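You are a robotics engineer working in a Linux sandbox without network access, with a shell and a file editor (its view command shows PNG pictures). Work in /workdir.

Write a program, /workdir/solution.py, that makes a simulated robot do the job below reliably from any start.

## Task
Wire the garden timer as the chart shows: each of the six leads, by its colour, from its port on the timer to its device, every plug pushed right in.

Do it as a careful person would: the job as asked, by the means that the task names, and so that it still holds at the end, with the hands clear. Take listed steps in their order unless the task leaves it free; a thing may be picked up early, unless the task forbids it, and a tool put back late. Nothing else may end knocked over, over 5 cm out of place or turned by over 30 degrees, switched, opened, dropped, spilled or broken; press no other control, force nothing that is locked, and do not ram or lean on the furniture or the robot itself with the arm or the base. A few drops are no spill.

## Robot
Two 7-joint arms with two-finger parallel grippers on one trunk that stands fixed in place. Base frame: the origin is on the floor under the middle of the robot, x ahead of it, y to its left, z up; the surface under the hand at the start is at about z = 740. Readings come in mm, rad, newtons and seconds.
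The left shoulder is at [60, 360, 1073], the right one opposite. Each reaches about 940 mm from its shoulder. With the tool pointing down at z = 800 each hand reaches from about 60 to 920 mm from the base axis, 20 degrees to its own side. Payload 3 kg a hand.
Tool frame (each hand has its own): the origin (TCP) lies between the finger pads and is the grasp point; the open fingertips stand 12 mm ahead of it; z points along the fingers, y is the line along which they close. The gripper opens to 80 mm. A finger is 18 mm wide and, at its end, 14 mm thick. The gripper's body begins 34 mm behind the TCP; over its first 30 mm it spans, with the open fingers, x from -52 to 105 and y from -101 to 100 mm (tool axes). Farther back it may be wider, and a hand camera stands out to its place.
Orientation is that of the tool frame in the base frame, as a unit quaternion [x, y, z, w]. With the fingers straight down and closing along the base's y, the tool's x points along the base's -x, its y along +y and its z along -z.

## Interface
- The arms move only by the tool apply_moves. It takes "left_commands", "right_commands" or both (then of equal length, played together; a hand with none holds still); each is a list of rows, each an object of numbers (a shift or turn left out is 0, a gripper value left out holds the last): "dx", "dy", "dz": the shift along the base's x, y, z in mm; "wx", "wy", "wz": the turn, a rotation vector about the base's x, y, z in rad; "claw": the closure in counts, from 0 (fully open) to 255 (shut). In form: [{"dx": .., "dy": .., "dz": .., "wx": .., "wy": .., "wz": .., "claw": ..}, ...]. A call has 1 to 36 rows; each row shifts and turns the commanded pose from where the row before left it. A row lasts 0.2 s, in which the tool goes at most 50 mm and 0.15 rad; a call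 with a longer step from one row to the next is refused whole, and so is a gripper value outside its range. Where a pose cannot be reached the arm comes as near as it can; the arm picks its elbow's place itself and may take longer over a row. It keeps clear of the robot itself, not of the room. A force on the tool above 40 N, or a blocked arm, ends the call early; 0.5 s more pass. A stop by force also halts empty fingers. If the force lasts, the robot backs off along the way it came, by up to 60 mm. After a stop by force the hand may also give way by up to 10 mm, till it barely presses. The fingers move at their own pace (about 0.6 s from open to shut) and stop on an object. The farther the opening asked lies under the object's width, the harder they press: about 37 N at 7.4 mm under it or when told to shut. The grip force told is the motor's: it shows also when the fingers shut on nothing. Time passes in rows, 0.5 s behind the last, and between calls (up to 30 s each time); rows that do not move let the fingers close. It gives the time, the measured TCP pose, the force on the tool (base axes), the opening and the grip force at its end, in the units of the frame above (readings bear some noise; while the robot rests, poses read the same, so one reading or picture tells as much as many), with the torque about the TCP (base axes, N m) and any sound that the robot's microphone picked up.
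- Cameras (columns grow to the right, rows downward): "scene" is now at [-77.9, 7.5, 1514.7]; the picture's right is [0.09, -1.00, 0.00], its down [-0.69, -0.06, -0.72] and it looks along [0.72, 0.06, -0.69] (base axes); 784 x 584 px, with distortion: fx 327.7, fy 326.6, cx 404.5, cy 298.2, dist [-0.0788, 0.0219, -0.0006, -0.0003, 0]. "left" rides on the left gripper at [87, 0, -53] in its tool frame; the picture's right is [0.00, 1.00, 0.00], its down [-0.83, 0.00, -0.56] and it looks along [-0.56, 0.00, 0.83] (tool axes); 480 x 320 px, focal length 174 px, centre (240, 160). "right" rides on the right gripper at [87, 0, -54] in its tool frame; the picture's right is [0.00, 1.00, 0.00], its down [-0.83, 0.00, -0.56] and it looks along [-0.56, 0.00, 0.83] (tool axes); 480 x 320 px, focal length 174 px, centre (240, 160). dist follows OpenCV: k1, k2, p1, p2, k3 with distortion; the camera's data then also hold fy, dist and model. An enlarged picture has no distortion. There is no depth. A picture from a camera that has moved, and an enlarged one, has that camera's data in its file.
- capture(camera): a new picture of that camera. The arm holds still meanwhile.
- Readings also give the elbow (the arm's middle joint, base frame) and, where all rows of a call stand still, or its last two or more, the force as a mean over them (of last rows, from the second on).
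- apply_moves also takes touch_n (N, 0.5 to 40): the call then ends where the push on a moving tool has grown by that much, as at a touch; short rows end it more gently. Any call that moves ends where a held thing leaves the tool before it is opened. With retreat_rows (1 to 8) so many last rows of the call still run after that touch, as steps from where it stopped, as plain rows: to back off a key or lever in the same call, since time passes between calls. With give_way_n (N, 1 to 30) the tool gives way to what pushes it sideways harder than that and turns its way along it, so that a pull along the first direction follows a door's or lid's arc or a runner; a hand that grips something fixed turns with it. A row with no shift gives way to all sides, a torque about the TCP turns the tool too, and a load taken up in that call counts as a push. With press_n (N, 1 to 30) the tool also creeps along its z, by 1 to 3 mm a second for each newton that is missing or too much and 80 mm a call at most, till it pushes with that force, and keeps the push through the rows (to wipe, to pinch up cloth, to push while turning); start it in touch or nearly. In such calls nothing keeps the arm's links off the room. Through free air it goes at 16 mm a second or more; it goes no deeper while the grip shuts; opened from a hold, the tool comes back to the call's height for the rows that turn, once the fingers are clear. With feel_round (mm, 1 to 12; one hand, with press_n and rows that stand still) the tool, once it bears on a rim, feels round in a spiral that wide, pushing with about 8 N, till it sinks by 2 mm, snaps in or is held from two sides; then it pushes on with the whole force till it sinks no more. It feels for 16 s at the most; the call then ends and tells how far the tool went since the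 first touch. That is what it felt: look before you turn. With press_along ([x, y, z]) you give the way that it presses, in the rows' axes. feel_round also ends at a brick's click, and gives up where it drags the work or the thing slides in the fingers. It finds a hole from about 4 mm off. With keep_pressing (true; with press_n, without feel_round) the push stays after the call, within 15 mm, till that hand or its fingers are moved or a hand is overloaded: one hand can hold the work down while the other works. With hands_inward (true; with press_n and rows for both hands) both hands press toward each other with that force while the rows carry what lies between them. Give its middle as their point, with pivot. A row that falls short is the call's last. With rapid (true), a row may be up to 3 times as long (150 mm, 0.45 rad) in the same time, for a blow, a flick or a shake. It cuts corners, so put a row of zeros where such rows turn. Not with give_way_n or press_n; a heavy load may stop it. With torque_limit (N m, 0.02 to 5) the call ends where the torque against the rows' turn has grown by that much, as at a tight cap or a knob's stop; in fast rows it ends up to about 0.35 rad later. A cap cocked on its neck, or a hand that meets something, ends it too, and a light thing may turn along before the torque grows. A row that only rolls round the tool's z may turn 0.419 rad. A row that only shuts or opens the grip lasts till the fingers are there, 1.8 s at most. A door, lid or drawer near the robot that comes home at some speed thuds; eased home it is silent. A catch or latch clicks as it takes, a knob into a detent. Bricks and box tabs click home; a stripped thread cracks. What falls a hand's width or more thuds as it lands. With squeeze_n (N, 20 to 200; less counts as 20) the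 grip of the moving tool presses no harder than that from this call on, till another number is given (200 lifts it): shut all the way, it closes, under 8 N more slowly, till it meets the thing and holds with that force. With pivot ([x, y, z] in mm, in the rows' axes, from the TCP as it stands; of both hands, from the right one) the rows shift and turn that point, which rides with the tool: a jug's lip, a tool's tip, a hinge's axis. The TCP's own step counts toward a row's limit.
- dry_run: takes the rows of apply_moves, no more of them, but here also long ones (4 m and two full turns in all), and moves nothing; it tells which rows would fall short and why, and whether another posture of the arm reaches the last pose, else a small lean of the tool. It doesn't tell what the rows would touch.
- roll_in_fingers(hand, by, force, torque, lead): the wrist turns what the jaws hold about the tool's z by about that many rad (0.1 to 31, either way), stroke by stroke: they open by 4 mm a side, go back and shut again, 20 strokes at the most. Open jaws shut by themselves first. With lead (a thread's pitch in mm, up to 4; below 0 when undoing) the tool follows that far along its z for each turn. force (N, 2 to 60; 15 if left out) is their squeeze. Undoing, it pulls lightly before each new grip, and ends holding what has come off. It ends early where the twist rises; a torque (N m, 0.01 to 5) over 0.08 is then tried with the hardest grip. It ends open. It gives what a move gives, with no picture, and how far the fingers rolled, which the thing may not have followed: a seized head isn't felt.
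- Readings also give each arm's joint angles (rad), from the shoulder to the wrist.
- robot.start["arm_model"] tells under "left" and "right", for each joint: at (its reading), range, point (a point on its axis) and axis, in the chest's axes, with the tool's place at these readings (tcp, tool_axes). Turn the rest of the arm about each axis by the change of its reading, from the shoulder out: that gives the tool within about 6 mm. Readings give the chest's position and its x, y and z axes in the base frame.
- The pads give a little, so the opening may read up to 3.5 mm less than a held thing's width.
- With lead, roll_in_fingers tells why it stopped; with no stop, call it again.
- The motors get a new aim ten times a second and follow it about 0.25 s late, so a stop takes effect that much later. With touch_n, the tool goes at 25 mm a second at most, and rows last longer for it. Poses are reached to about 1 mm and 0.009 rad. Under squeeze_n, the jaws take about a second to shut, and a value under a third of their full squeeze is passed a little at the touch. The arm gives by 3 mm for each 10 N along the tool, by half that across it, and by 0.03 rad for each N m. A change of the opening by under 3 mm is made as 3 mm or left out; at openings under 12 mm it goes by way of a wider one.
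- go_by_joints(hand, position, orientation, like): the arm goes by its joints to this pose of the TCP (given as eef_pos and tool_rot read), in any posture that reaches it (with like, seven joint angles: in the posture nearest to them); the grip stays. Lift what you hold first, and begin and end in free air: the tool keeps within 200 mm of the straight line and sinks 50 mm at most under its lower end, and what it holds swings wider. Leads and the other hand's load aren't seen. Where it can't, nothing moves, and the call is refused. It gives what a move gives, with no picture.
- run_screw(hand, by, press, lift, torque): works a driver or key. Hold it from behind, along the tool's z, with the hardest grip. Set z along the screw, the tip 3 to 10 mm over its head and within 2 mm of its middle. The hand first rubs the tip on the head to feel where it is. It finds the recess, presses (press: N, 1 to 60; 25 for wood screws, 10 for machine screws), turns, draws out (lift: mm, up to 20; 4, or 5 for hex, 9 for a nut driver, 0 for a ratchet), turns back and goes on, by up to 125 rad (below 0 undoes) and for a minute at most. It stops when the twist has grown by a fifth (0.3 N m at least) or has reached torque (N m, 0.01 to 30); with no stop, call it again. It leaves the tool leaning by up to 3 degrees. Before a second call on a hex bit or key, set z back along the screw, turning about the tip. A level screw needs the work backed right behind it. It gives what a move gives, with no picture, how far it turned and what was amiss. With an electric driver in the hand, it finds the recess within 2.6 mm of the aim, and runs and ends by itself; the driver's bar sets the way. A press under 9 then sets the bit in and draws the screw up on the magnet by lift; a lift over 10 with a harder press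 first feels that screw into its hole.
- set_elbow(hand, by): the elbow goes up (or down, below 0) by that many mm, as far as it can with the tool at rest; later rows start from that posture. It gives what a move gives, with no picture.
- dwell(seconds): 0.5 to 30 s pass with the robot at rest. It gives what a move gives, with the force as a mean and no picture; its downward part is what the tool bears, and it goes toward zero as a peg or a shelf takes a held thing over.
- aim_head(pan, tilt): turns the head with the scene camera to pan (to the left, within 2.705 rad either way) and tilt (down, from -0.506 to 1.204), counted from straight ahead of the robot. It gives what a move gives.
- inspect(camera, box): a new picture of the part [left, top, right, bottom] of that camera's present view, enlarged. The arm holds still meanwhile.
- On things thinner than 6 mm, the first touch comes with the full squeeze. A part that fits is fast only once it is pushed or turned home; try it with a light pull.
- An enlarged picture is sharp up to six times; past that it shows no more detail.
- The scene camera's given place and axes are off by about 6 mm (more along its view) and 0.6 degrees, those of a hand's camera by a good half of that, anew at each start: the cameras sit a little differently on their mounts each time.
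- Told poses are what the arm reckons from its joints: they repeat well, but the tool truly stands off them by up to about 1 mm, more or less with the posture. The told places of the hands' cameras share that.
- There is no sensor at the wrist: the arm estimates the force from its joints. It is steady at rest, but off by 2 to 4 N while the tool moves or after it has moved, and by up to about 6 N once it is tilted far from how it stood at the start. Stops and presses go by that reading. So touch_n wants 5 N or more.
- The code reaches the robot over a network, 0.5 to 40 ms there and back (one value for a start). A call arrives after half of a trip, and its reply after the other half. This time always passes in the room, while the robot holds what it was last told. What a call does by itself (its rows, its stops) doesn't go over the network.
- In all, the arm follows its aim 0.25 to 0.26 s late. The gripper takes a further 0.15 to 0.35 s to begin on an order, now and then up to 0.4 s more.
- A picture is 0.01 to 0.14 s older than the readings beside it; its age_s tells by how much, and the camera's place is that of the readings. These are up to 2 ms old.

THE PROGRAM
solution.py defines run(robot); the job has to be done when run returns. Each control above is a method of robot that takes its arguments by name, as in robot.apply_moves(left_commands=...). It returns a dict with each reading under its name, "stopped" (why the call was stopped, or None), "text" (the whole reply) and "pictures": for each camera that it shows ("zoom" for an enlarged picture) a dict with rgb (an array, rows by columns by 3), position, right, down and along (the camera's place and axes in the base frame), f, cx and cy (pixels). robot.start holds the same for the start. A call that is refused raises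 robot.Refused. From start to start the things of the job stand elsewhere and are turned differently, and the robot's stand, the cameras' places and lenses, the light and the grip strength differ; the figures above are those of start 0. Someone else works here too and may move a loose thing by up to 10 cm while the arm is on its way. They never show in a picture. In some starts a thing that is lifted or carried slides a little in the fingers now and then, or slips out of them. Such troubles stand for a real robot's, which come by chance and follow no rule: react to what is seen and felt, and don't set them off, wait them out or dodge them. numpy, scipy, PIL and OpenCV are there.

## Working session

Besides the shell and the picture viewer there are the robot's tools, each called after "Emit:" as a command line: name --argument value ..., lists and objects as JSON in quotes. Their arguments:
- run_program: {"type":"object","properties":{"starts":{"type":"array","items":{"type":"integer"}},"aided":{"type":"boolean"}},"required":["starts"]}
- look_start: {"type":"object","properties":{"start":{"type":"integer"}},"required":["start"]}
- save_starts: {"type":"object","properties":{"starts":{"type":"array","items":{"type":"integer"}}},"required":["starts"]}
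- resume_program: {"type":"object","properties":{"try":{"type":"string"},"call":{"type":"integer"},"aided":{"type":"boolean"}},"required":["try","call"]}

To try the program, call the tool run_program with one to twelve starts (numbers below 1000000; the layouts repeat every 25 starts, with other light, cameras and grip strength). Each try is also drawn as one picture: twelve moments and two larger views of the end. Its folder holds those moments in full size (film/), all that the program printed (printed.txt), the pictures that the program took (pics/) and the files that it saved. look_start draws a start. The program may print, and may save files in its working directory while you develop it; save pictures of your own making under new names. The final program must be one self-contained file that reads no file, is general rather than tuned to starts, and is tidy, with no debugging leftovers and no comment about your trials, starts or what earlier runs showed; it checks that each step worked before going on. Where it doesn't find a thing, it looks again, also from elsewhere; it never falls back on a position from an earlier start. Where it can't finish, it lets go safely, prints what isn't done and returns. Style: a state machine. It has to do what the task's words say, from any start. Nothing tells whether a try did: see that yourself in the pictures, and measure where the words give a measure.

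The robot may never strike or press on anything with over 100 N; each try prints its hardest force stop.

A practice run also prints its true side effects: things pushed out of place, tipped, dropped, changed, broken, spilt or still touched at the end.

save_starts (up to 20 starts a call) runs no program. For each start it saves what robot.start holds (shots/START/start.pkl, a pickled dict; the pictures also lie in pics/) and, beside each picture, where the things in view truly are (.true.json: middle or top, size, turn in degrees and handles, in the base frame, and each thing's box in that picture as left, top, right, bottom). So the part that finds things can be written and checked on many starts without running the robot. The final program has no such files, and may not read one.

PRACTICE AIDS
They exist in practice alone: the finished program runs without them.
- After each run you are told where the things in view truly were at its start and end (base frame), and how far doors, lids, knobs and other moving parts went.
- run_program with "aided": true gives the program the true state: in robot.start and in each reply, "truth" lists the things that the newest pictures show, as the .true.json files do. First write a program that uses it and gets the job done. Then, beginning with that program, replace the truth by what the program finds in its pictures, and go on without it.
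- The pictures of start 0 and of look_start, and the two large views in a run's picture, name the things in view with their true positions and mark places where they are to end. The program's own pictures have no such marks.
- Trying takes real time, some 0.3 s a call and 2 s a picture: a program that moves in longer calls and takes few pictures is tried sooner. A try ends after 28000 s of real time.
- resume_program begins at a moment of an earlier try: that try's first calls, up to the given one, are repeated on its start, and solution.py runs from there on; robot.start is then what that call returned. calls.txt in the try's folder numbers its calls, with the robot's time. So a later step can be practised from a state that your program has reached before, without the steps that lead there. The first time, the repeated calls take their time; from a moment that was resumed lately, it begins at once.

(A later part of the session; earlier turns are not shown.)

Emit:
run_program --starts '[150,151,152,153,154,155,156,157,158,159,160,161]'

```text
start 150: the program ran to its end; ended at 2100 s after 1087 calls; force stops 0; side effects: none; picture: runs/051_start150/film.png
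truly, at the start (base frame, mm): green lead middle [658.0, -194.0, 742.0]; green plug middle [641.0, -27.0, 746.0], turned 174.0 degrees; green plug middle [677.0, -91.0, 746.0], turned -162.0 degrees; yellow lead middle [657.0, 251.0, 742.0]; yellow plug middle [638.0, 84.0, 746.0], turned 172.0 degrees; yellow plug middle [673.0, 148.0, 746.0], turned 175.0 degrees; red lead middle [720.0, 340.0, 742.0]; red plug middle [706.0, 173.0, 746.0], turned 177.0 degrees; red plug middle [739.0, 238.0, 746.0], turned 5.0 degrees; blue lead middle [593.0, -221.0, 742.0]; blue plug middle [569.0, -56.0, 746.0], turned 47.0 degrees; blue plug middle [606.0, -119.0, 746.0], turned 129.0 degrees; white lead middle [557.0, 270.0, 742.0]; white plug middle [596.0, 107.0, 746.0], turned -167.0 degrees; white plug middle [607.0, 179.0, 746.0], turned -165.0 degrees; black lead middle [697.0, -103.0, 746.0]
truly, at the end (base frame, mm): green lead middle [654.0, 300.0, 761.0]; green plug middle [762.0, 190.0, 787.0], turned 89.0 degrees; green plug middle [762.0, 347.0, 787.0], turned 92.0 degrees; yellow lead middle [669.0, 278.0, 763.0]; yellow plug middle [762.0, 425.0, 787.0], turned -88.0 degrees; yellow plug middle [762.0, 154.0, 787.0], turned 92.0 degrees; red lead middle [664.0, -28.0, 770.0]; red plug middle [762.0, 118.0, 787.0], turned 92.0 degrees; red plug middle [761.0, -147.0, 786.0], turned 103.0 degrees; blue lead middle [665.0, 211.0, 758.0]; blue plug middle [761.0, 82.0, 787.0], turned 88.0 degrees; blue plug middle [762.0, 269.0, 787.0], turned 90.0 degrees; white lead middle [662.0, -97.0, 764.0]; white plug middle [762.0, 46.0, 787.0], turned 93.0 degrees; white plug middle [761.0, -225.0, 787.0], turned -98.0 degrees; black lead middle [642.0, -71.0,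 758.0]
All twelve plugs are right in.
rounds 26 troubles 0 t 2100.5

start 151: the program ran to its end; ended at 2221 s after 1183 calls; force stops 0; side effects: none; picture: runs/051_start151/film.png
truly, at the start (base frame, mm): green lead middle [622.0, -255.0, 745.0]; green plug middle [606.0, -91.0, 746.0], turned 21.0 degrees; green plug middle [646.0, -153.0, 746.0], turned -175.0 degrees; yellow lead middle [623.0, 128.0, 745.0]; yellow plug middle [570.0, -33.0, 746.0], turned 166.0 degrees; yellow plug middle [616.0, 27.0, 746.0], turned 170.0 degrees; red lead middle [659.0, 115.0, 744.0]; red plug middle [720.0, -40.0, 746.0], turned -156.0 degrees; red plug middle [721.0, 29.0, 746.0], turned -159.0 degrees; blue lead middle [588.0, -344.0, 744.0]; blue plug middle [582.0, -178.0, 746.0], turned -9.0 degrees; blue plug middle [618.0, -241.0, 746.0], turned -3.0 degrees; white lead middle [660.0, 109.0, 744.0]; white plug middle [643.0, -58.0, 746.0], turned 6.0 degrees; white plug middle [676.0, 8.0, 746.0], turned -6.0 degrees; black lead middle [637.0, -341.0, 742.0]
truly, at the end (base frame, mm): green lead middle [703.0, 86.0, 758.0]; green plug middle [762.0, 147.0, 787.0], turned -90.0 degrees; green plug middle [762.0, -10.0, 787.0], turned -86.0 degrees; yellow lead middle [691.0, 36.0, 773.0]; yellow plug middle [762.0, 224.0, 787.0], turned 89.0 degrees; yellow plug middle [761.0, -47.0, 787.0], turned 87.0 degrees; red lead middle [673.0, -213.0, 767.0]; red plug middle [762.0, -347.0, 787.0], turned -90.0 degrees; red plug middle [762.0, -82.0, 787.0], turned -92.0 degrees; blue lead middle [661.0, -42.0, 759.0]; blue plug middle [762.0, 69.0, 787.0], turned -90.0 degrees; blue plug middle [762.0, -118.0, 787.0], turned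 -91.0 degrees; white lead middle [718.0, -245.0, 768.0]; white plug middle [762.0, -154.0, 787.0], turned -91.0 degrees; white plug middle [762.0, -425.0, 787.0], turned 90.0 degrees; black lead middle [655.0, -180.0, 763.0]
take: the fingers met something beside the white lead
take: the fingers met something beside the white lead
haul_in: the white lead was held up
press_home: the fingers slip on the plug in SENSOR
All twelve plugs are right in.
rounds 30 troubles 4 t 2221.2

start 152: the program ran to its end; ended at 1964 s after 1014 calls; force stops 0; side effects: none; picture: runs/051_start152/film.png
truly, at the start (base frame, mm): green lead middle [615.0, -331.0, 743.0]; green plug middle [641.0, -163.0, 746.0], turned -8.0 degrees; green plug middle [655.0, -239.0, 746.0], turned -8.0 degrees; yellow lead middle [593.0, 140.0, 742.0]; yellow plug middle [586.0, -28.0, 746.0], turned 175.0 degrees; yellow plug middle [616.0, 38.0, 746.0], turned 178.0 degrees; red lead middle [707.0, 185.0, 742.0]; red plug middle [724.0, 17.0, 746.0], turned -170.0 degrees; red plug middle [743.0, 89.0, 746.0], turned 18.0 degrees; blue lead middle [571.0, -354.0, 743.0]; blue plug middle [555.0, -189.0, 746.0], turned 3.0 degrees; blue plug middle [574.0, -250.0, 746.0], turned 13.0 degrees; white lead middle [646.0, 196.0, 742.0]; white plug middle [665.0, 29.0, 746.0], turned 63.0 degrees; white plug middle [685.0, 99.0, 746.0], turned -176.0 degrees; black lead middle [732.0, -311.0, 742.0]
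truly, at the end (base frame, mm): green lead middle [661.0, 101.0, 764.0]; green plug middle [761.0, -10.0, 787.0], turned -93.0 degrees; green plug middle [762.0, 147.0, 787.0], turned 89.0 degrees; yellow lead middle [670.0, 78.0, 761.0]; yellow plug middle [762.0, 225.0, 787.0], turned -87.0 degrees; yellow plug middle [762.0, -46.0, 787.0], turned 89.0 degrees; red lead middle [665.0, -225.0, 768.0]; red plug middle [762.0, -82.0, 787.0], turned 91.0 degrees; red plug middle [762.0, -347.0, 787.0], turned -90.0 degrees; blue lead middle [654.0, -7.0, 763.0]; blue plug middle [762.0, -118.0, 787.0], turned -91.0 degrees; blue plug middle [761.0, 69.0, 787.0], turned -78.0 degrees; white lead middle [675.0, -305.0, 770.0]; white plug middle [761.0, -154.0, 787.0], turned 91.0 degrees; white plug middle [762.0, -425.0, 787.0], turned 92.0 degrees; black lead middle [657.0, -176.0, 763.0]
take: the fingers stand 0.0 mm apart on the blue lead
take: the fingers stand 0.0 mm apart on the yellow lead
All twelve plugs are right in.
rounds 24 troubles 2 t 1964.0

start 153: the program ran to its end; ended at 2023 s after 1041 calls; force stops 0; side effects: none; picture: runs/051_start153/film.png
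truly, at the start (base frame, mm): green lead middle [709.0, -293.0, 742.0]; green plug middle [680.0, -128.0, 746.0], turned 175.0 degrees; green plug middle [719.0, -189.0, 746.0], turned -178.0 degrees; yellow lead middle [539.0, 286.0, 740.0]; yellow plug middle [593.0, 127.0, 746.0], turned -155.0 degrees; yellow plug middle [596.0, 200.0, 746.0], turned -155.0 degrees; red lead middle [667.0, 252.0, 744.0]; red plug middle [708.0, 97.0, 746.0], turned -171.0 degrees; red plug middle [728.0, 167.0, 746.0], turned 13.0 degrees; blue lead middle [556.0, -245.0, 742.0]; blue plug middle [608.0, -86.0, 746.0], turned -23.0 degrees; blue plug middle [613.0, -159.0, 746.0], turned -21.0 degrees; white lead middle [684.0, 270.0, 742.0]; white plug middle [651.0, 106.0, 746.0], turned 171.0 degrees; white plug middle [691.0, 167.0, 746.0], turned 145.0 degrees; black lead middle [682.0, -145.0, 743.0]
truly, at the end (base frame, mm): green lead middle [650.0, 195.0, 761.0]; green plug middle [761.0, 90.0, 787.0], turned 89.0 degrees; green plug middle [762.0, 247.0, 786.0], turned 89.0 degrees; yellow lead middle [652.0, 175.0, 760.0]; yellow plug middle [762.0, 325.0, 787.0], turned -88.0 degrees; yellow plug middle [762.0, 54.0, 787.0], turned 70.0 degrees; red lead middle [669.0, -127.0, 772.0]; red plug middle [762.0, 18.0, 787.0], turned 93.0 degrees; red plug middle [761.0, -247.0, 787.0], turned -92.0 degrees; blue lead middle [654.0, 51.0, 762.0]; blue plug middle [762.0, 168.0, 787.0], turned -97.0 degrees; blue plug middle [761.0, -18.0, 786.0], turned -98.0 degrees; white lead middle [653.0, -190.0, 771.0]; white plug middle [761.0, -54.0, 787.0], turned 146.0 degrees; white plug middle [762.0, -325.0, 787.0], turned -90.0 degrees; black lead middle [651.0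, -106.0, 759.0]
All twelve plugs are right in.
rounds 24 troubles 0 t 2023.2

start 154: the program ran to its end; ended at 1935 s after 968 calls; force stops 0; side effects: none; picture: runs/051_start154/film.png
truly, at the start (base frame, mm): green lead middle [679.0, -238.0, 747.0]; green plug middle [631.0, -72.0, 746.0], turned -163.0 degrees; green plug middle [666.0, -147.0, 746.0], turned -175.0 degrees; yellow lead middle [602.0, 232.0, 742.0]; yellow plug middle [590.0, 64.0, 746.0], turned 174.0 degrees; yellow plug middle [622.0, 130.0, 746.0], turned 176.0 degrees; red lead middle [711.0, 159.0, 742.0]; red plug middle [687.0, -7.0, 746.0], turned 173.0 degrees; red plug middle [724.0, 56.0, 746.0], turned 1.0 degrees; blue lead middle [569.0, -257.0, 742.0]; blue plug middle [551.0, -91.0, 746.0], turned 10.0 degrees; blue plug middle [585.0, -155.0, 746.0], turned 152.0 degrees; white lead middle [643.0, 232.0, 742.0]; white plug middle [645.0, 64.0, 746.0], turned -168.0 degrees; white plug middle [657.0, 136.0, 746.0], turned -165.0 degrees; black lead middle [705.0, -255.0, 742.0]
truly, at the end (base frame, mm): green lead middle [657.0, 149.0, 762.0]; green plug middle [762.0, 40.0, 787.0], turned -93.0 degrees; green plug middle [762.0, 197.0, 787.0], turned -89.0 degrees; yellow lead middle [670.0, 130.0, 758.0]; yellow plug middle [762.0, 275.0, 787.0], turned 91.0 degrees; yellow plug middle [762.0, 4.0, 787.0], turned 92.0 degrees; red lead middle [663.0, -176.0, 769.0]; red plug middle [762.0, -32.0, 787.0], turned 92.0 degrees; red plug middle [762.0, -297.0, 787.0], turned -90.0 degrees; blue lead middle [661.0, 54.0, 758.0]; blue plug middle [762.0, -68.0, 787.0], turned 89.0 degrees; blue plug middle [761.0, 119.0, 787.0],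 turned 89.0 degrees; white lead middle [675.0, -257.0, 771.0]; white plug middle [762.0, -104.0, 787.0], turned 91.0 degrees; white plug middle [762.0, -375.0, 787.0], turned 90.0 degrees; black lead middle [657.0, -130.0, 761.0]
All twelve plugs are right in.
rounds 23 troubles 0 t 1935.4

start 155: the program ran to its end; ended at 1951 s after 983 calls; force stops 0; side effects: none; picture: runs/051_start155/film.png
truly, at the start (base frame, mm): green lead middle [662.0, -256.0, 742.0]; green plug middle [652.0, -90.0, 746.0], turned 162.0 degrees; green plug middle [681.0, -152.0, 746.0], turned -2.0 degrees; yellow lead middle [581.0, 206.0, 742.0]; yellow plug middle [568.0, 38.0, 746.0], turned 172.0 degrees; yellow plug middle [601.0, 103.0, 746.0], turned 175.0 degrees; red lead middle [661.0, 183.0, 747.0]; red plug middle [728.0, 34.0, 746.0], turned -151.0 degrees; red plug middle [724.0, 107.0, 746.0], turned 32.0 degrees; blue lead middle [605.0, -330.0, 742.0]; blue plug middle [569.0, -163.0, 746.0], turned 17.0 degrees; blue plug middle [606.0, -233.0, 746.0], turned 16.0 degrees; white lead middle [682.0, 292.0, 742.0]; white plug middle [647.0, 128.0, 746.0], turned 173.0 degrees; white plug middle [688.0, 189.0, 746.0], turned 172.0 degrees; black lead middle [700.0, -168.0, 742.0]
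truly, at the end (base frame, mm): green lead middle [653.0, 196.0, 759.0]; green plug middle [762.0, 90.0, 787.0], turned 89.0 degrees; green plug middle [762.0, 247.0, 787.0], turned -93.0 degrees; yellow lead middle [666.0, 175.0, 770.0]; yellow plug middle [762.0, 325.0, 787.0], turned 92.0 degrees; yellow plug middle [761.0, 54.0, 787.0], turned -92.0 degrees; red lead middle [658.0, -127.0, 775.0]; red plug middle [762.0, 17.0, 787.0], turned 103.0 degrees; red plug middle [761.0, -247.0, 787.0], turned -94.0 degrees; blue lead middle [658.0, 99.0, 762.0]; blue plug middle [762.0, -18.0, 787.0], turned 88.0 degrees; blue plug middle [762.0, 169.0, 787.0], turned 88.0 degrees; white lead middle [667.0, -203.0, 793.0]; white plug middle [761.0, -55.0, 787.0], turned 92.0 degrees; white plug middle [761.0, -325.0, 786.0], turned 93.0 degrees; black lead middle [654.0, -92.0, 760.0]
All twelve plugs are right in.
rounds 23 troubles 0 t 1951.2

start 156: the program ran to its end; ended at 1955 s after 982 calls; force stops 0; side effects: none; picture: runs/051_start156/film.png
truly, at the start (base frame, mm): green lead middle [665.0, -236.0, 744.0]; green plug middle [621.0, -73.0, 746.0], turned 12.0 degrees; green plug middle [665.0, -134.0, 746.0], turned 8.0 degrees; yellow lead middle [539.0, 200.0, 742.0]; yellow plug middle [567.0, 35.0, 746.0], turned -166.0 degrees; yellow plug middle [582.0, 106.0, 746.0], turned -166.0 degrees; red lead middle [718.0, 215.0, 742.0]; red plug middle [718.0, 47.0, 746.0], turned -178.0 degrees; red plug middle [745.0, 115.0, 746.0], turned 10.0 degrees; blue lead middle [579.0, -313.0, 742.0]; blue plug middle [578.0, -145.0, 746.0], turned 5.0 degrees; blue plug middle [606.0, -212.0, 746.0], turned 146.0 degrees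; white lead middle [632.0, 183.0, 742.0]; white plug middle [658.0, 17.0, 746.0], turned -169.0 degrees; white plug middle [674.0, 88.0, 746.0], turned -170.0 degrees; black lead middle [695.0, -314.0, 742.0]
truly, at the end (base frame, mm): green lead middle [648.0, 133.0, 760.0]; green plug middle [762.0, 40.0, 787.0], turned 84.0 degrees; green plug middle [762.0, 197.0, 787.0], turned 86.0 degrees; yellow lead middle [673.0, 129.0, 759.0]; yellow plug middle [762.0, 275.0, 787.0], turned -94.0 degrees; yellow plug middle [762.0, 4.0, 787.0], turned -93.0 degrees; red lead middle [668.0, -180.0, 772.0]; red plug middle [761.0, -33.0, 787.0], turned 92.0 degrees; red plug middle [762.0, -297.0, 787.0], turned 90.0 degrees; blue lead middle [659.0, 48.0, 758.0]; blue plug middle [762.0, -68.0, 787.0], turned 89.0 degrees; blue plug middle [762.0, 119.0, 787.0], turned 89.0 degrees; white lead middle [664.0, -250.0, 769.0]; white plug middle [761.0, -104.0, 787.0], turned 91.0 degrees; white plug middle [762.0, -375.0, 787.0], turned -88.0 degrees; black lead middle [651.0, -137.0, 762.0]
take: the fingers stand 4.6 mm apart on the yellow lead
All twelve plugs are right in.
rounds 23 troubles 1 t 1955.2

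start 157: the program ran to its end; ended at 2012 s after 1032 calls; force stops 0; side effects: none; picture: runs/051_start157/film.png
truly, at the start (base frame, mm): green lead middle [652.0, -214.0, 742.0]; green plug middle [620.0, -49.0, 746.0], turned 177.0 degrees; green plug middle [660.0, -110.0, 746.0], turned -177.0 degrees; yellow lead middle [603.0, 282.0, 742.0]; yellow plug middle [575.0, 116.0, 746.0], turned 166.0 degrees; yellow plug middle [613.0, 178.0, 746.0], turned 176.0 degrees; red lead middle [697.0, 243.0, 743.0]; red plug middle [724.0, 87.0, 746.0], turned 26.0 degrees; red plug middle [742.0, 139.0, 746.0], turned -178.0 degrees; blue lead middle [572.0, -232.0, 742.0]; blue plug middle [574.0, -64.0, 746.0], turned 4.0 degrees; blue plug middle [600.0, -132.0, 746.0], turned 145.0 degrees; white lead middle [656.0, 192.0, 743.0]; white plug middle [653.0, 17.0, 746.0], turned -180.0 degrees; white plug middle [683.0, 101.0, 746.0], turned -179.0 degrees; black lead middle [710.0, -252.0, 742.0]
truly, at the end (base frame, mm): green lead middle [653.0, 199.0, 766.0]; green plug middle [761.0, 90.0, 787.0], turned 89.0 degrees; green plug middle [762.0, 247.0, 787.0], turned 91.0 degrees; yellow lead middle [664.0, 177.0, 768.0]; yellow plug middle [762.0, 325.0, 787.0], turned 91.0 degrees; yellow plug middle [762.0, 54.0, 787.0], turned -91.0 degrees; red lead middle [663.0, -124.0, 771.0]; red plug middle [762.0, 18.0, 787.0], turned 91.0 degrees; red plug middle [761.0, -247.0, 787.0], turned -93.0 degrees; blue lead middle [652.0, 95.0, 765.0]; blue plug middle [762.0, -18.0, 787.0], turned 89.0 degrees; blue plug middle [762.0, 169.0, 787.0], turned -90.0 degrees; white lead middle [687.0, -206.0, 773.0]; white plug middle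 [762.0, -54.0, 787.0], turned 90.0 degrees; white plug middle [761.0, -325.0, 787.0], turned -91.0 degrees; black lead middle [652.0, -87.0, 760.0]
All twelve plugs are right in.
rounds 24 troubles 0 t 2012.0

start 158: the program ran to its end; ended at 2029 s after 1031 calls; force stops 0; side effects: none; picture: runs/051_start158/film.png
truly, at the start (base frame, mm): green lead middle [647.0, -284.0, 742.0]; green plug middle [644.0, -116.0, 746.0], turned 167.0 degrees; green plug middle [673.0, -183.0, 746.0], turned 173.0 degrees; yellow lead middle [521.0, 153.0, 732.0]; yellow plug middle [576.0, -4.0, 746.0], turned -154.0 degrees; yellow plug middle [577.0, 69.0, 746.0], turned -154.0 degrees; red lead middle [707.0, 233.0, 742.0]; red plug middle [707.0, 66.0, 746.0], turned -177.0 degrees; red plug middle [734.0, 133.0, 746.0], turned 10.0 degrees; blue lead middle [548.0, -356.0, 742.0]; blue plug middle [573.0, -190.0, 746.0], turned -13.0 degrees; blue plug middle [590.0, -261.0, 746.0], turned -13.0 degrees; white lead middle [652.0, 166.0, 742.0]; white plug middle [624.0, 0.0, 746.0], turned 165.0 degrees; white plug middle [662.0, 62.0, 746.0], turned 176.0 degrees; black lead middle [710.0, -173.0, 742.0]
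truly, at the end (base frame, mm): green lead middle [642.0, 113.0, 769.0]; green plug middle [762.0, 40.0, 787.0], turned 87.0 degrees; green plug middle [762.0, 196.0, 787.0], turned 94.0 degrees; yellow lead middle [679.0, 147.0, 764.0]; yellow plug middle [762.0, 3.0, 787.0], turned -89.0 degrees; yellow plug middle [762.0, 275.0, 787.0], turned -90.0 degrees; red lead middle [653.0, -163.0, 767.0]; red plug middle [761.0, -33.0, 787.0], turned -90.0 degrees; red plug middle [761.0, -297.0, 787.0], turned -90.0 degrees; blue lead middle [642.0, 43.0, 763.0]; blue plug middle [762.0, -68.0, 787.0], turned -97.0 degrees; blue plug middle [761.0, 118.0, 787.0], turned 95.0 degrees; white lead middle [689.0, -249.0, 773.0]; white plug middle [761.0, -104.0, 787.0], turned 91.0 degrees; white plug middle [762.0, -375.0, 787.0], turned -88.0 degrees; black lead middle [656.0, -132.0, 763.0]
lift: the blue lead was held up
All twelve plugs are right in.
rounds 24 troubles 1 t 2029.0

start 159: the program ran to its end; ended at 1995 s after 1035 calls; force stops 0; side effects: none; picture: runs/051_start159/film.png
truly, at the start (base frame, mm): green lead middle [619.0, -195.0, 742.0]; green plug middle [646.0, -29.0, 746.0], turned 156.0 degrees; green plug middle [662.0, -100.0, 746.0], turned 163.0 degrees; yellow lead middle [598.0, 314.0, 744.0]; yellow plug middle [595.0, 146.0, 746.0], turned -175.0 degrees; yellow plug middle [618.0, 212.0, 746.0], turned -174.0 degrees; red lead middle [716.0, 222.0, 742.0]; red plug middle [718.0, 55.0, 746.0], turned -178.0 degrees; red plug middle [745.0, 123.0, 746.0], turned 10.0 degrees; blue lead middle [539.0, -248.0, 742.0]; blue plug middle [562.0, -82.0, 746.0], turned -13.0 degrees; blue plug middle [580.0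, -152.0, 746.0], turned -13.0 degrees; white lead middle [634.0, 310.0, 742.0]; white plug middle [662.0, 147.0, 746.0], turned 9.0 degrees; white plug middle [675.0, 215.0, 746.0], turned -172.0 degrees; black lead middle [680.0, -213.0, 742.0]
truly, at the end (base frame, mm): green lead middle [648.0, 189.0, 763.0]; green plug middle [761.0, 90.0, 787.0], turned 88.0 degrees; green plug middle [762.0, 247.0, 787.0], turned 89.0 degrees; yellow lead middle [683.0, 179.0, 763.0]; yellow plug middle [762.0, 325.0, 786.0], turned 83.0 degrees; yellow plug middle [762.0, 54.0, 787.0], turned 87.0 degrees; red lead middle [678.0, -126.0, 766.0]; red plug middle [762.0, 17.0, 787.0], turned 91.0 degrees; red plug middle [762.0, -247.0, 787.0], turned -90.0 degrees; blue lead middle [640.0, 94.0, 761.0]; blue plug middle [762.0, -18.0, 787.0], turned -99.0 degrees; blue plug middle [762.0, 169.0, 787.0], turned 93.0 degrees; white lead middle [665.0, -202.0, 771.0]; white plug middle [762.0, -54.0, 787.0], turned 91.0 degrees; white plug middle [762.0, -325.0, 787.0], turned -91.0 degrees; black lead middle [663.0, -69.0, 764.0]
All twelve plugs are right in.
rounds 24 troubles 0 t 1995.0

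start 160: the program ran to its end; ended at 2271 s after 1191 calls; force stops 0; side effects: none; picture: runs/051_start160/film.png
truly, at the start (base frame, mm): green lead middle [641.0, -215.0, 742.0]; green plug middle [641.0, -42.0, 746.0], turned 173.0 degrees; green plug middle [656.0, -121.0, 746.0], turned 177.0 degrees; yellow lead middle [574.0, 302.0, 742.0]; yellow plug middle [550.0, 136.0, 746.0], turned 177.0 degrees; yellow plug middle [586.0, 199.0, 746.0], turned -180.0 degrees; red lead middle [684.0, 240.0, 742.0]; red plug middle [713.0, 74.0, 746.0], turned -167.0 degrees; red plug middle [728.0, 146.0, 746.0], turned 23.0 degrees; blue lead middle [594.0, -138.0, 742.0]; blue plug middle [573.0, 28.0, 746.0], turned 44.0 degrees; blue plug middle [608.0, -36.0, 746.0], turned 128.0 degrees; white lead middle [630.0, 208.0, 742.0]; white plug middle [648.0, 41.0, 746.0], turned 148.0 degrees; white plug middle [668.0, 112.0, 746.0], turned -173.0 degrees; black lead middle [737.0, -175.0, 748.0]
truly, at the end (base frame, mm): green lead middle [652.0, 243.0, 762.0]; green plug middle [762.0, 140.0, 787.0], turned 89.0 degrees; green plug middle [762.0, 297.0, 787.0], turned -90.0 degrees; yellow lead middle [665.0, 232.0, 769.0]; yellow plug middle [762.0, 375.0, 787.0], turned 92.0 degrees; yellow plug middle [762.0, 104.0, 787.0], turned -90.0 degrees; red lead middle [661.0, -74.0, 769.0]; red plug middle [761.0, 68.0, 787.0], turned 93.0 degrees; red plug middle [762.0, -197.0, 787.0], turned -91.0 degrees; blue lead middle [658.0, 154.0, 759.0]; blue plug middle [761.0, 32.0, 787.0], turned 89.0 degrees; blue plug middle [762.0, 219.0, 787.0], turned 90.0 degrees; white lead middle [665.0, -156.0, 781.0]; white plug middle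 [762.0, -4.0, 787.0], turned 91.0 degrees; white plug middle [762.0, -275.0, 787.0], turned -87.0 degrees; black lead middle [651.0, -119.0, 763.0]
press_home: the fingers stand 0.0 mm apart behind SENSOR
No plug is seen in SENSOR.
All twelve plugs are right in.
rounds 28 troubles 1 t 2271.5

start 161: the program ran to its end; ended at 1913 s after 1012 calls; force stops 0; side effects: none; picture: runs/051_start161/film.png
truly, at the start (base frame, mm): green lead middle [646.0, -384.0, 743.0]; green plug middle [636.0, -214.0, 746.0], turned 2.0 degrees; green plug middle [667.0, -286.0, 746.0], turned -5.0 degrees; yellow lead middle [524.0, 131.0, 733.0]; yellow plug middle [555.0, -33.0, 746.0], turned -165.0 degrees; yellow plug middle [570.0, 41.0, 746.0], turned -162.0 degrees; red lead middle [680.0, 25.0, 742.0]; red plug middle [625.0, -133.0, 746.0], turned 161.0 degrees; red plug middle [673.0, -78.0, 746.0], turned -12.0 degrees; blue lead middle [619.0, -400.0, 743.0]; blue plug middle [565.0, -237.0, 746.0], turned 19.0 degrees; blue plug middle [612.0, -302.0, 746.0], turned -163.0 degrees; white lead middle [578.0, 108.0, 742.0]; white plug middle [620.0, -54.0, 746.0], turned 29.0 degrees; white plug middle [630.0, 18.0, 746.0], turned -165.0 degrees; black lead middle [713.0, -330.0, 742.0]
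truly, at the end (base frame, mm): green lead middle [654.0, 37.0, 760.0]; green plug middle [762.0, 146.0, 787.0], turned 90.0 degrees; green plug middle [762.0, -10.0, 787.0], turned -99.0 degrees; yellow lead middle [671.0, 82.0, 759.0]; yellow plug middle [762.0, 225.0, 787.0], turned -90.0 degrees; yellow plug middle [762.0, -46.0, 787.0], turned -91.0 degrees; red lead middle [663.0, -229.0, 771.0]; red plug middle [761.0, -83.0, 787.0], turned 92.0 degrees; red plug middle [761.0, -347.0, 786.0], turned 98.0 degrees; blue lead middle [663.0, -34.0, 760.0]; blue plug middle [762.0, 69.0, 787.0], turned -90.0 degrees; blue plug middle [762.0, -118.0, 787.0], turned -95.0 degrees; white lead middle [666.0, -299.0, 769.0]; white plug middle [762.0, -154.0, 787.0], turned 91.0 degrees; white plug middle [762.0, -425.0, 787.0], turned 94.0 degrees; black lead middle [659.0, -176.0, 763.0]
All twelve plugs are right in.
rounds 23 troubles 0 t 1912.9
```

```bash
cd /workdir/dev; grep -o "HANG[0-9]*" ../runs/051_*/log.txt | sed 's/.*start//;s/.log.txt//' | tr '\n' ' '; echo; for d in ../runs/051_*; do grep " survey " $d/log.txt | tail -1 | grep -o "bla-[0-9]*:[^ ]*" | tr '\n' ' '; done; echo; ./brief.sh 051_start151 | sed -n '3,40p' | grep -v " H(.*)$" | cut -c1-190;  ./brief.sh 051_start160 | grep -i "whi" | cut -c1-220; grep -B7 -A4 "0.0 mm apart behind" ../runs/051_start160/log.txt | cut -c1-260; grep -B5 -A1 "fingers slip" ../runs/051_start151/log.txt | cut -c1-260
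```

```text
150:HANG22 160:HANG26 160:HANG17 160:HANG22 160:HANG22 
bla-90:1.00/-1.5 bla-169:1.00/-1.9 bla-90:1.00/-1.7 bla-169:1.00/-1.7 bla-90:0.98/-1.8 bla-169:1.00/-2.0 bla-90:1.00/-2.2 bla-169:1.00/-2.5 bla-90:1.00/-2.1 bla-169:1.00/-2.0 bla-90:1.00/-0.8 bla-169:1.00/-1.0 bla-90:1.00/-2.2 bla-169:1.00/-2.4 bla-90:1.00/-2.2 bla-169:1.00/-2.5 bla-90:1.00/-1.6 bla-169:1.00/-1.7 bla-90:1.00/-2.1 bla-169:1.00/-2.1 bla-90:1.00/-1.7 bla-169:1.00/-2.0 bla-90:1.00/-2.5 bla-169:1.00/-2.3 
#36 R1 in 0  yellow->None left 3.6/3.6 BEND [-124,335,12,-16,0,0] ~2.6B unthread lay_out
#67 R2 in 0  green->None right 4.3/4.3 BEND [-184,-232,12,124,0,0] ~4.0B lay_out
#97 R3 in 0  white->None left 10.0/5.0 ASIDE [-88,319,32,-104,0,0] ~4.1A draw_aside
#218 R6 in 2 yel54:-1.2 white->None left 3.3/3.3 BEND [-96,367,13,-79,8,0] ~3.9B lay_out
#298 R8 in 3 gre90:-2.2 green->LAWN right 4.5/4.5 RELAY [-84,-329,16,-85,0,12] ~4.7R lay_down
#386 R10 in 4 gre247:-2.6 blue->None right 3.9/3.9 BEND [-210,-239,12,81,0,0] ~3.4B lay_out
#418 R11 in 4  white->RAIN left 5.4/3.5 RELAY [-35,473,14,-15,16,0] ~3.3R lay_down
#502 R13 in 5 whi-54:-2.5 white->SENSOR left 10.7/10.7 RELAY-SHALLOW [-79,345,17,67,0,-12] ~10.8R !take:the fingers met something beside the white lead
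#527 R14 in 5 gre90:-1.5 white->SENSOR left 16.2/10.7 RELAY-SHALLOW [-79,345,17,67,0,-12] ~9.6R !take:the fingers met something beside the white lead
#552 R15 in 5  white->SENSOR right 19.6/11.1 CABLE [-114,51,20,-60,16,0] ~9.9C haul_in !haul_in:the white lead was held up
#582 R16 in 5  white->SENSOR right 14.1/6.6 CABLE [-121,153,12,86,0,0] ~4.6C lay_out
#611 R17 in 5  white->SENSOR right 10.6/3.1 CABLE [-178,-15,12,158,0,0] ~2.1C lay_out
#640 R18 in 5 whi-54:-1.4 white->SENSOR right 5.7/2.7 direct-SHALLOW [-155,-52,17,-5,5,0] ~1.3d P(5.0,21)0.80/-4.7 H(-12.6,19) !press_home:the fingers slip on the plug in SENSOR
#690 R19 in 6 gre90:-2.3 whi-54:-2.3 whi-325:-2.0 red->None left 3.0/3.0 BEND [-70,586,12,-107,0,0] ~3.0B lay_out
#834 R22 in 8 blu169:-2.7 yel54:-2.1 black->None right 1.9/1.9 BEND [-182,-339,12,-21,0,0] ~1.9B lay_out
#1024 R26 in 11 red18:-1.4 red->ROSES left 4.1/4.1 RELAY [-69,412,12,76,0,0] ~3.9R lay_down
#1166 R30 in 12  
#728 R18 in 8 red-247:-1.8 white->None left 2.0/2.0 BEND [-164,262,12,-162,0,0] ~1.8B lay_out
#944 R23 in 10 gre247:-2.8 white->RAIN left 2.6/0.8 direct [-90,461,14,28,16,0] ~0.8d P(-2.0,23)0.83/0.9 H(-0.3,32)
#1000 R24 in 11 whi-54:-2.4 white->SENSOR left 3.3/3.3 RELAY [-141,344,13,87,8,0] ~3.6R lay_down
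#1037 R25 in 11 whi-54:-3.1 white->SENSOR right 2.4/2.4 direct [-163,18,13,36,15,0] ~0.8d P(4.1,22)0.27/-2.4 H !press_home:the fingers stand 0.0 mm apart behind SENSOR
#1086 R26 in 11 whi-325:0.18/8.3 white->SENSOR right 8.5/7.0 RELAY [-37,-322,17,-24,8,12] ~7.0R lay_down
#1121 R27 in 11  white->SENSOR right 2.2/0.7 direct [-114,-330,14,-30,16,0] ~0.7d P(-1.3,24)0.68/2.1 H(-1.0,30)
#1174 R28 in 12 whi-325:-1.8 
#1053 t2059 0s choose white->SENSOR right cost 2.4/2.4 direct [-163.2, 18.7, 13.9, 36.4, 15.2, 0.0] plug [-162.1, 19.5, 9.1] h36 p-1 s0.84 cover  
#1053 t2066 7s approach white->SENSOR right cost 3.2/0.8 direct [-165.6, 16.5, 14.0, 36.5, 16.0, 0.0] plug [-161.4, 19.6, 6.0] h37 p0 s0.99 
#1059 t2075 8s take [-165.5, 16.9, 15.0, 36.3, 16.0, -0.0] gap 11.0 F [-1.2, -2.5, 2.6]  
#1063 t2080 12s lift [-171.7, 12.6, 80.9, 36.3, 15.9, 0.0] gap 11.0 F [0.5, -2.2, -0.8] TIPS:black 
#1067 t2109 85s bring [-108.7, -324.6, 77.5, 0.3, 15.7, -0.1] gap 11.0 F [0.4, -0.9, 1.6]  
#1071 t2114 22s aim [-33.4, -325.0, 57.0, -0.1, 15.6, 0.3] gap 11.0 F [-1.2, -0.7, -2.6]  
#1073 t2130 31s insert [-44.2, -324.8, 55.0, 0.2, 15.9, 0.3] gap 18.0 F [1.1, -3.5, 1.2] (13.0,1) (8.3,9) (7.9,18) (7.0,21) W (4.6,17) (4.1,22) whi-325:0.27/-2.4 
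#1083 t2131 1s press_home [-44.1, -324.7, 55.0, 0.2, 15.4, 0.4] gap 0.0 F [0.5, -2.5, -0.1]  !!! the fingers stand 0.0 mm apart behind SENSOR
#1084 t2131 0s recover  
#1084 t2134 2s let_go  
#1086 t2148 18s survey R26 in 11 HANG22 yel325:1.00/-1.6 gre247:1.00/-2.4 blu169:1.00/-2.1 gre90:1.00/-2.3 yel54:1.00/-1.9 red18:1.00/-1.7 blu-18:1.00/-1.7 whi-54:0.88/-2.8 bla-90:1.00/-1.7 bla-169:1.00/-2.0 red-247:1.00/-1.9 whi-325:0.18/8.3 | whi(-26,-325,6 
#1102 t2148 0s choose white->SENSOR right cost 8.5/7.0 RELAY [-37.0, -322.8, 17.5, -24.7, 8.0, 12.0] plug [-26.3, -325.0, 6.0] h-25 p0 s0.91 cover  
#660 t1257 6s take [-155.3, -52.5, 14.6, -5.9, 16.2, 0.3] gap 10.9 F [1.5, 3.9, 2.4]  
#664 t1261 10s lift [-163.5, -51.4, 80.5, -6.0, 16.2, -0.2] gap 10.9 F [0.5, 2.6, -0.2] TIPS:black 
#668 t1289 105s bring [-103.7, -328.5, 74.1, -0.2, 16.3, 0.0] gap 10.9 F [1.3, 3.7, 3.5]  
#672 t1294 10s aim [-29.8, -325.7, 57.2, 0.3, 16.3, -0.0] gap 10.9 F [0.1, 3.5, 0.4]  
#674 t1307 14s insert [-46.2, -324.8, 54.2, -0.1, 16.0, -0.2] gap 18.2 F [0.8, 1.8, 1.8] (12.5,-0) (6.7,4) W (5.0,21) whi-325:0.80/-4.7 
#681 t1316 15s press_home [-28.7, -325.0, 50.3, -0.1, 15.5, -0.2] gap 10.6 F [-3.1, 3.7, 1.0] (4.5,-1) (2.8,15) (-0.8,20) (-4.8,19) (-9.3,20) (-12.6,19) !!! the fingers slip on the plug in SENSOR
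#688 t1316 0s recover  
```

```bash
cd /workdir/dev && ./final.sh; md5sum /workdir/solution.py; wc -l /workdir/solution.py; cat final.sh
```

```text
unused [] lines 1734
1d9f621e728ec2d8efd15abd37de9767  solution.py
1d9f621e728ec2d8efd15abd37de9767  /workdir/solution.py
1734 /workdir/solution.py
#!/bin/bash
cd /workdir; cat dev/p1.py dev/p2.py dev/p3.py dev/p4.py > solution.py
awk 'length>120{print "long: "FNR}' solution.py
python - <<'Q'
import ast,re
s=open('solution.py').read(); t=ast.parse(s)
names=[n.name for n in ast.walk(t) if isinstance(n,(ast.FunctionDef,ast.ClassDef))]+[x.id for n in t.body if isinstance(n,ast.Assign) for tg in n.targets for x in ast.walk(tg) if isinstance(x,ast.Name)]
print('unused',[n for n in set(names) if len(re.findall(r'\b'+n+r'\b',s))<2], 'lines',s.count('\n'))
exec(s,{})
Q
md5sum solution.py
```

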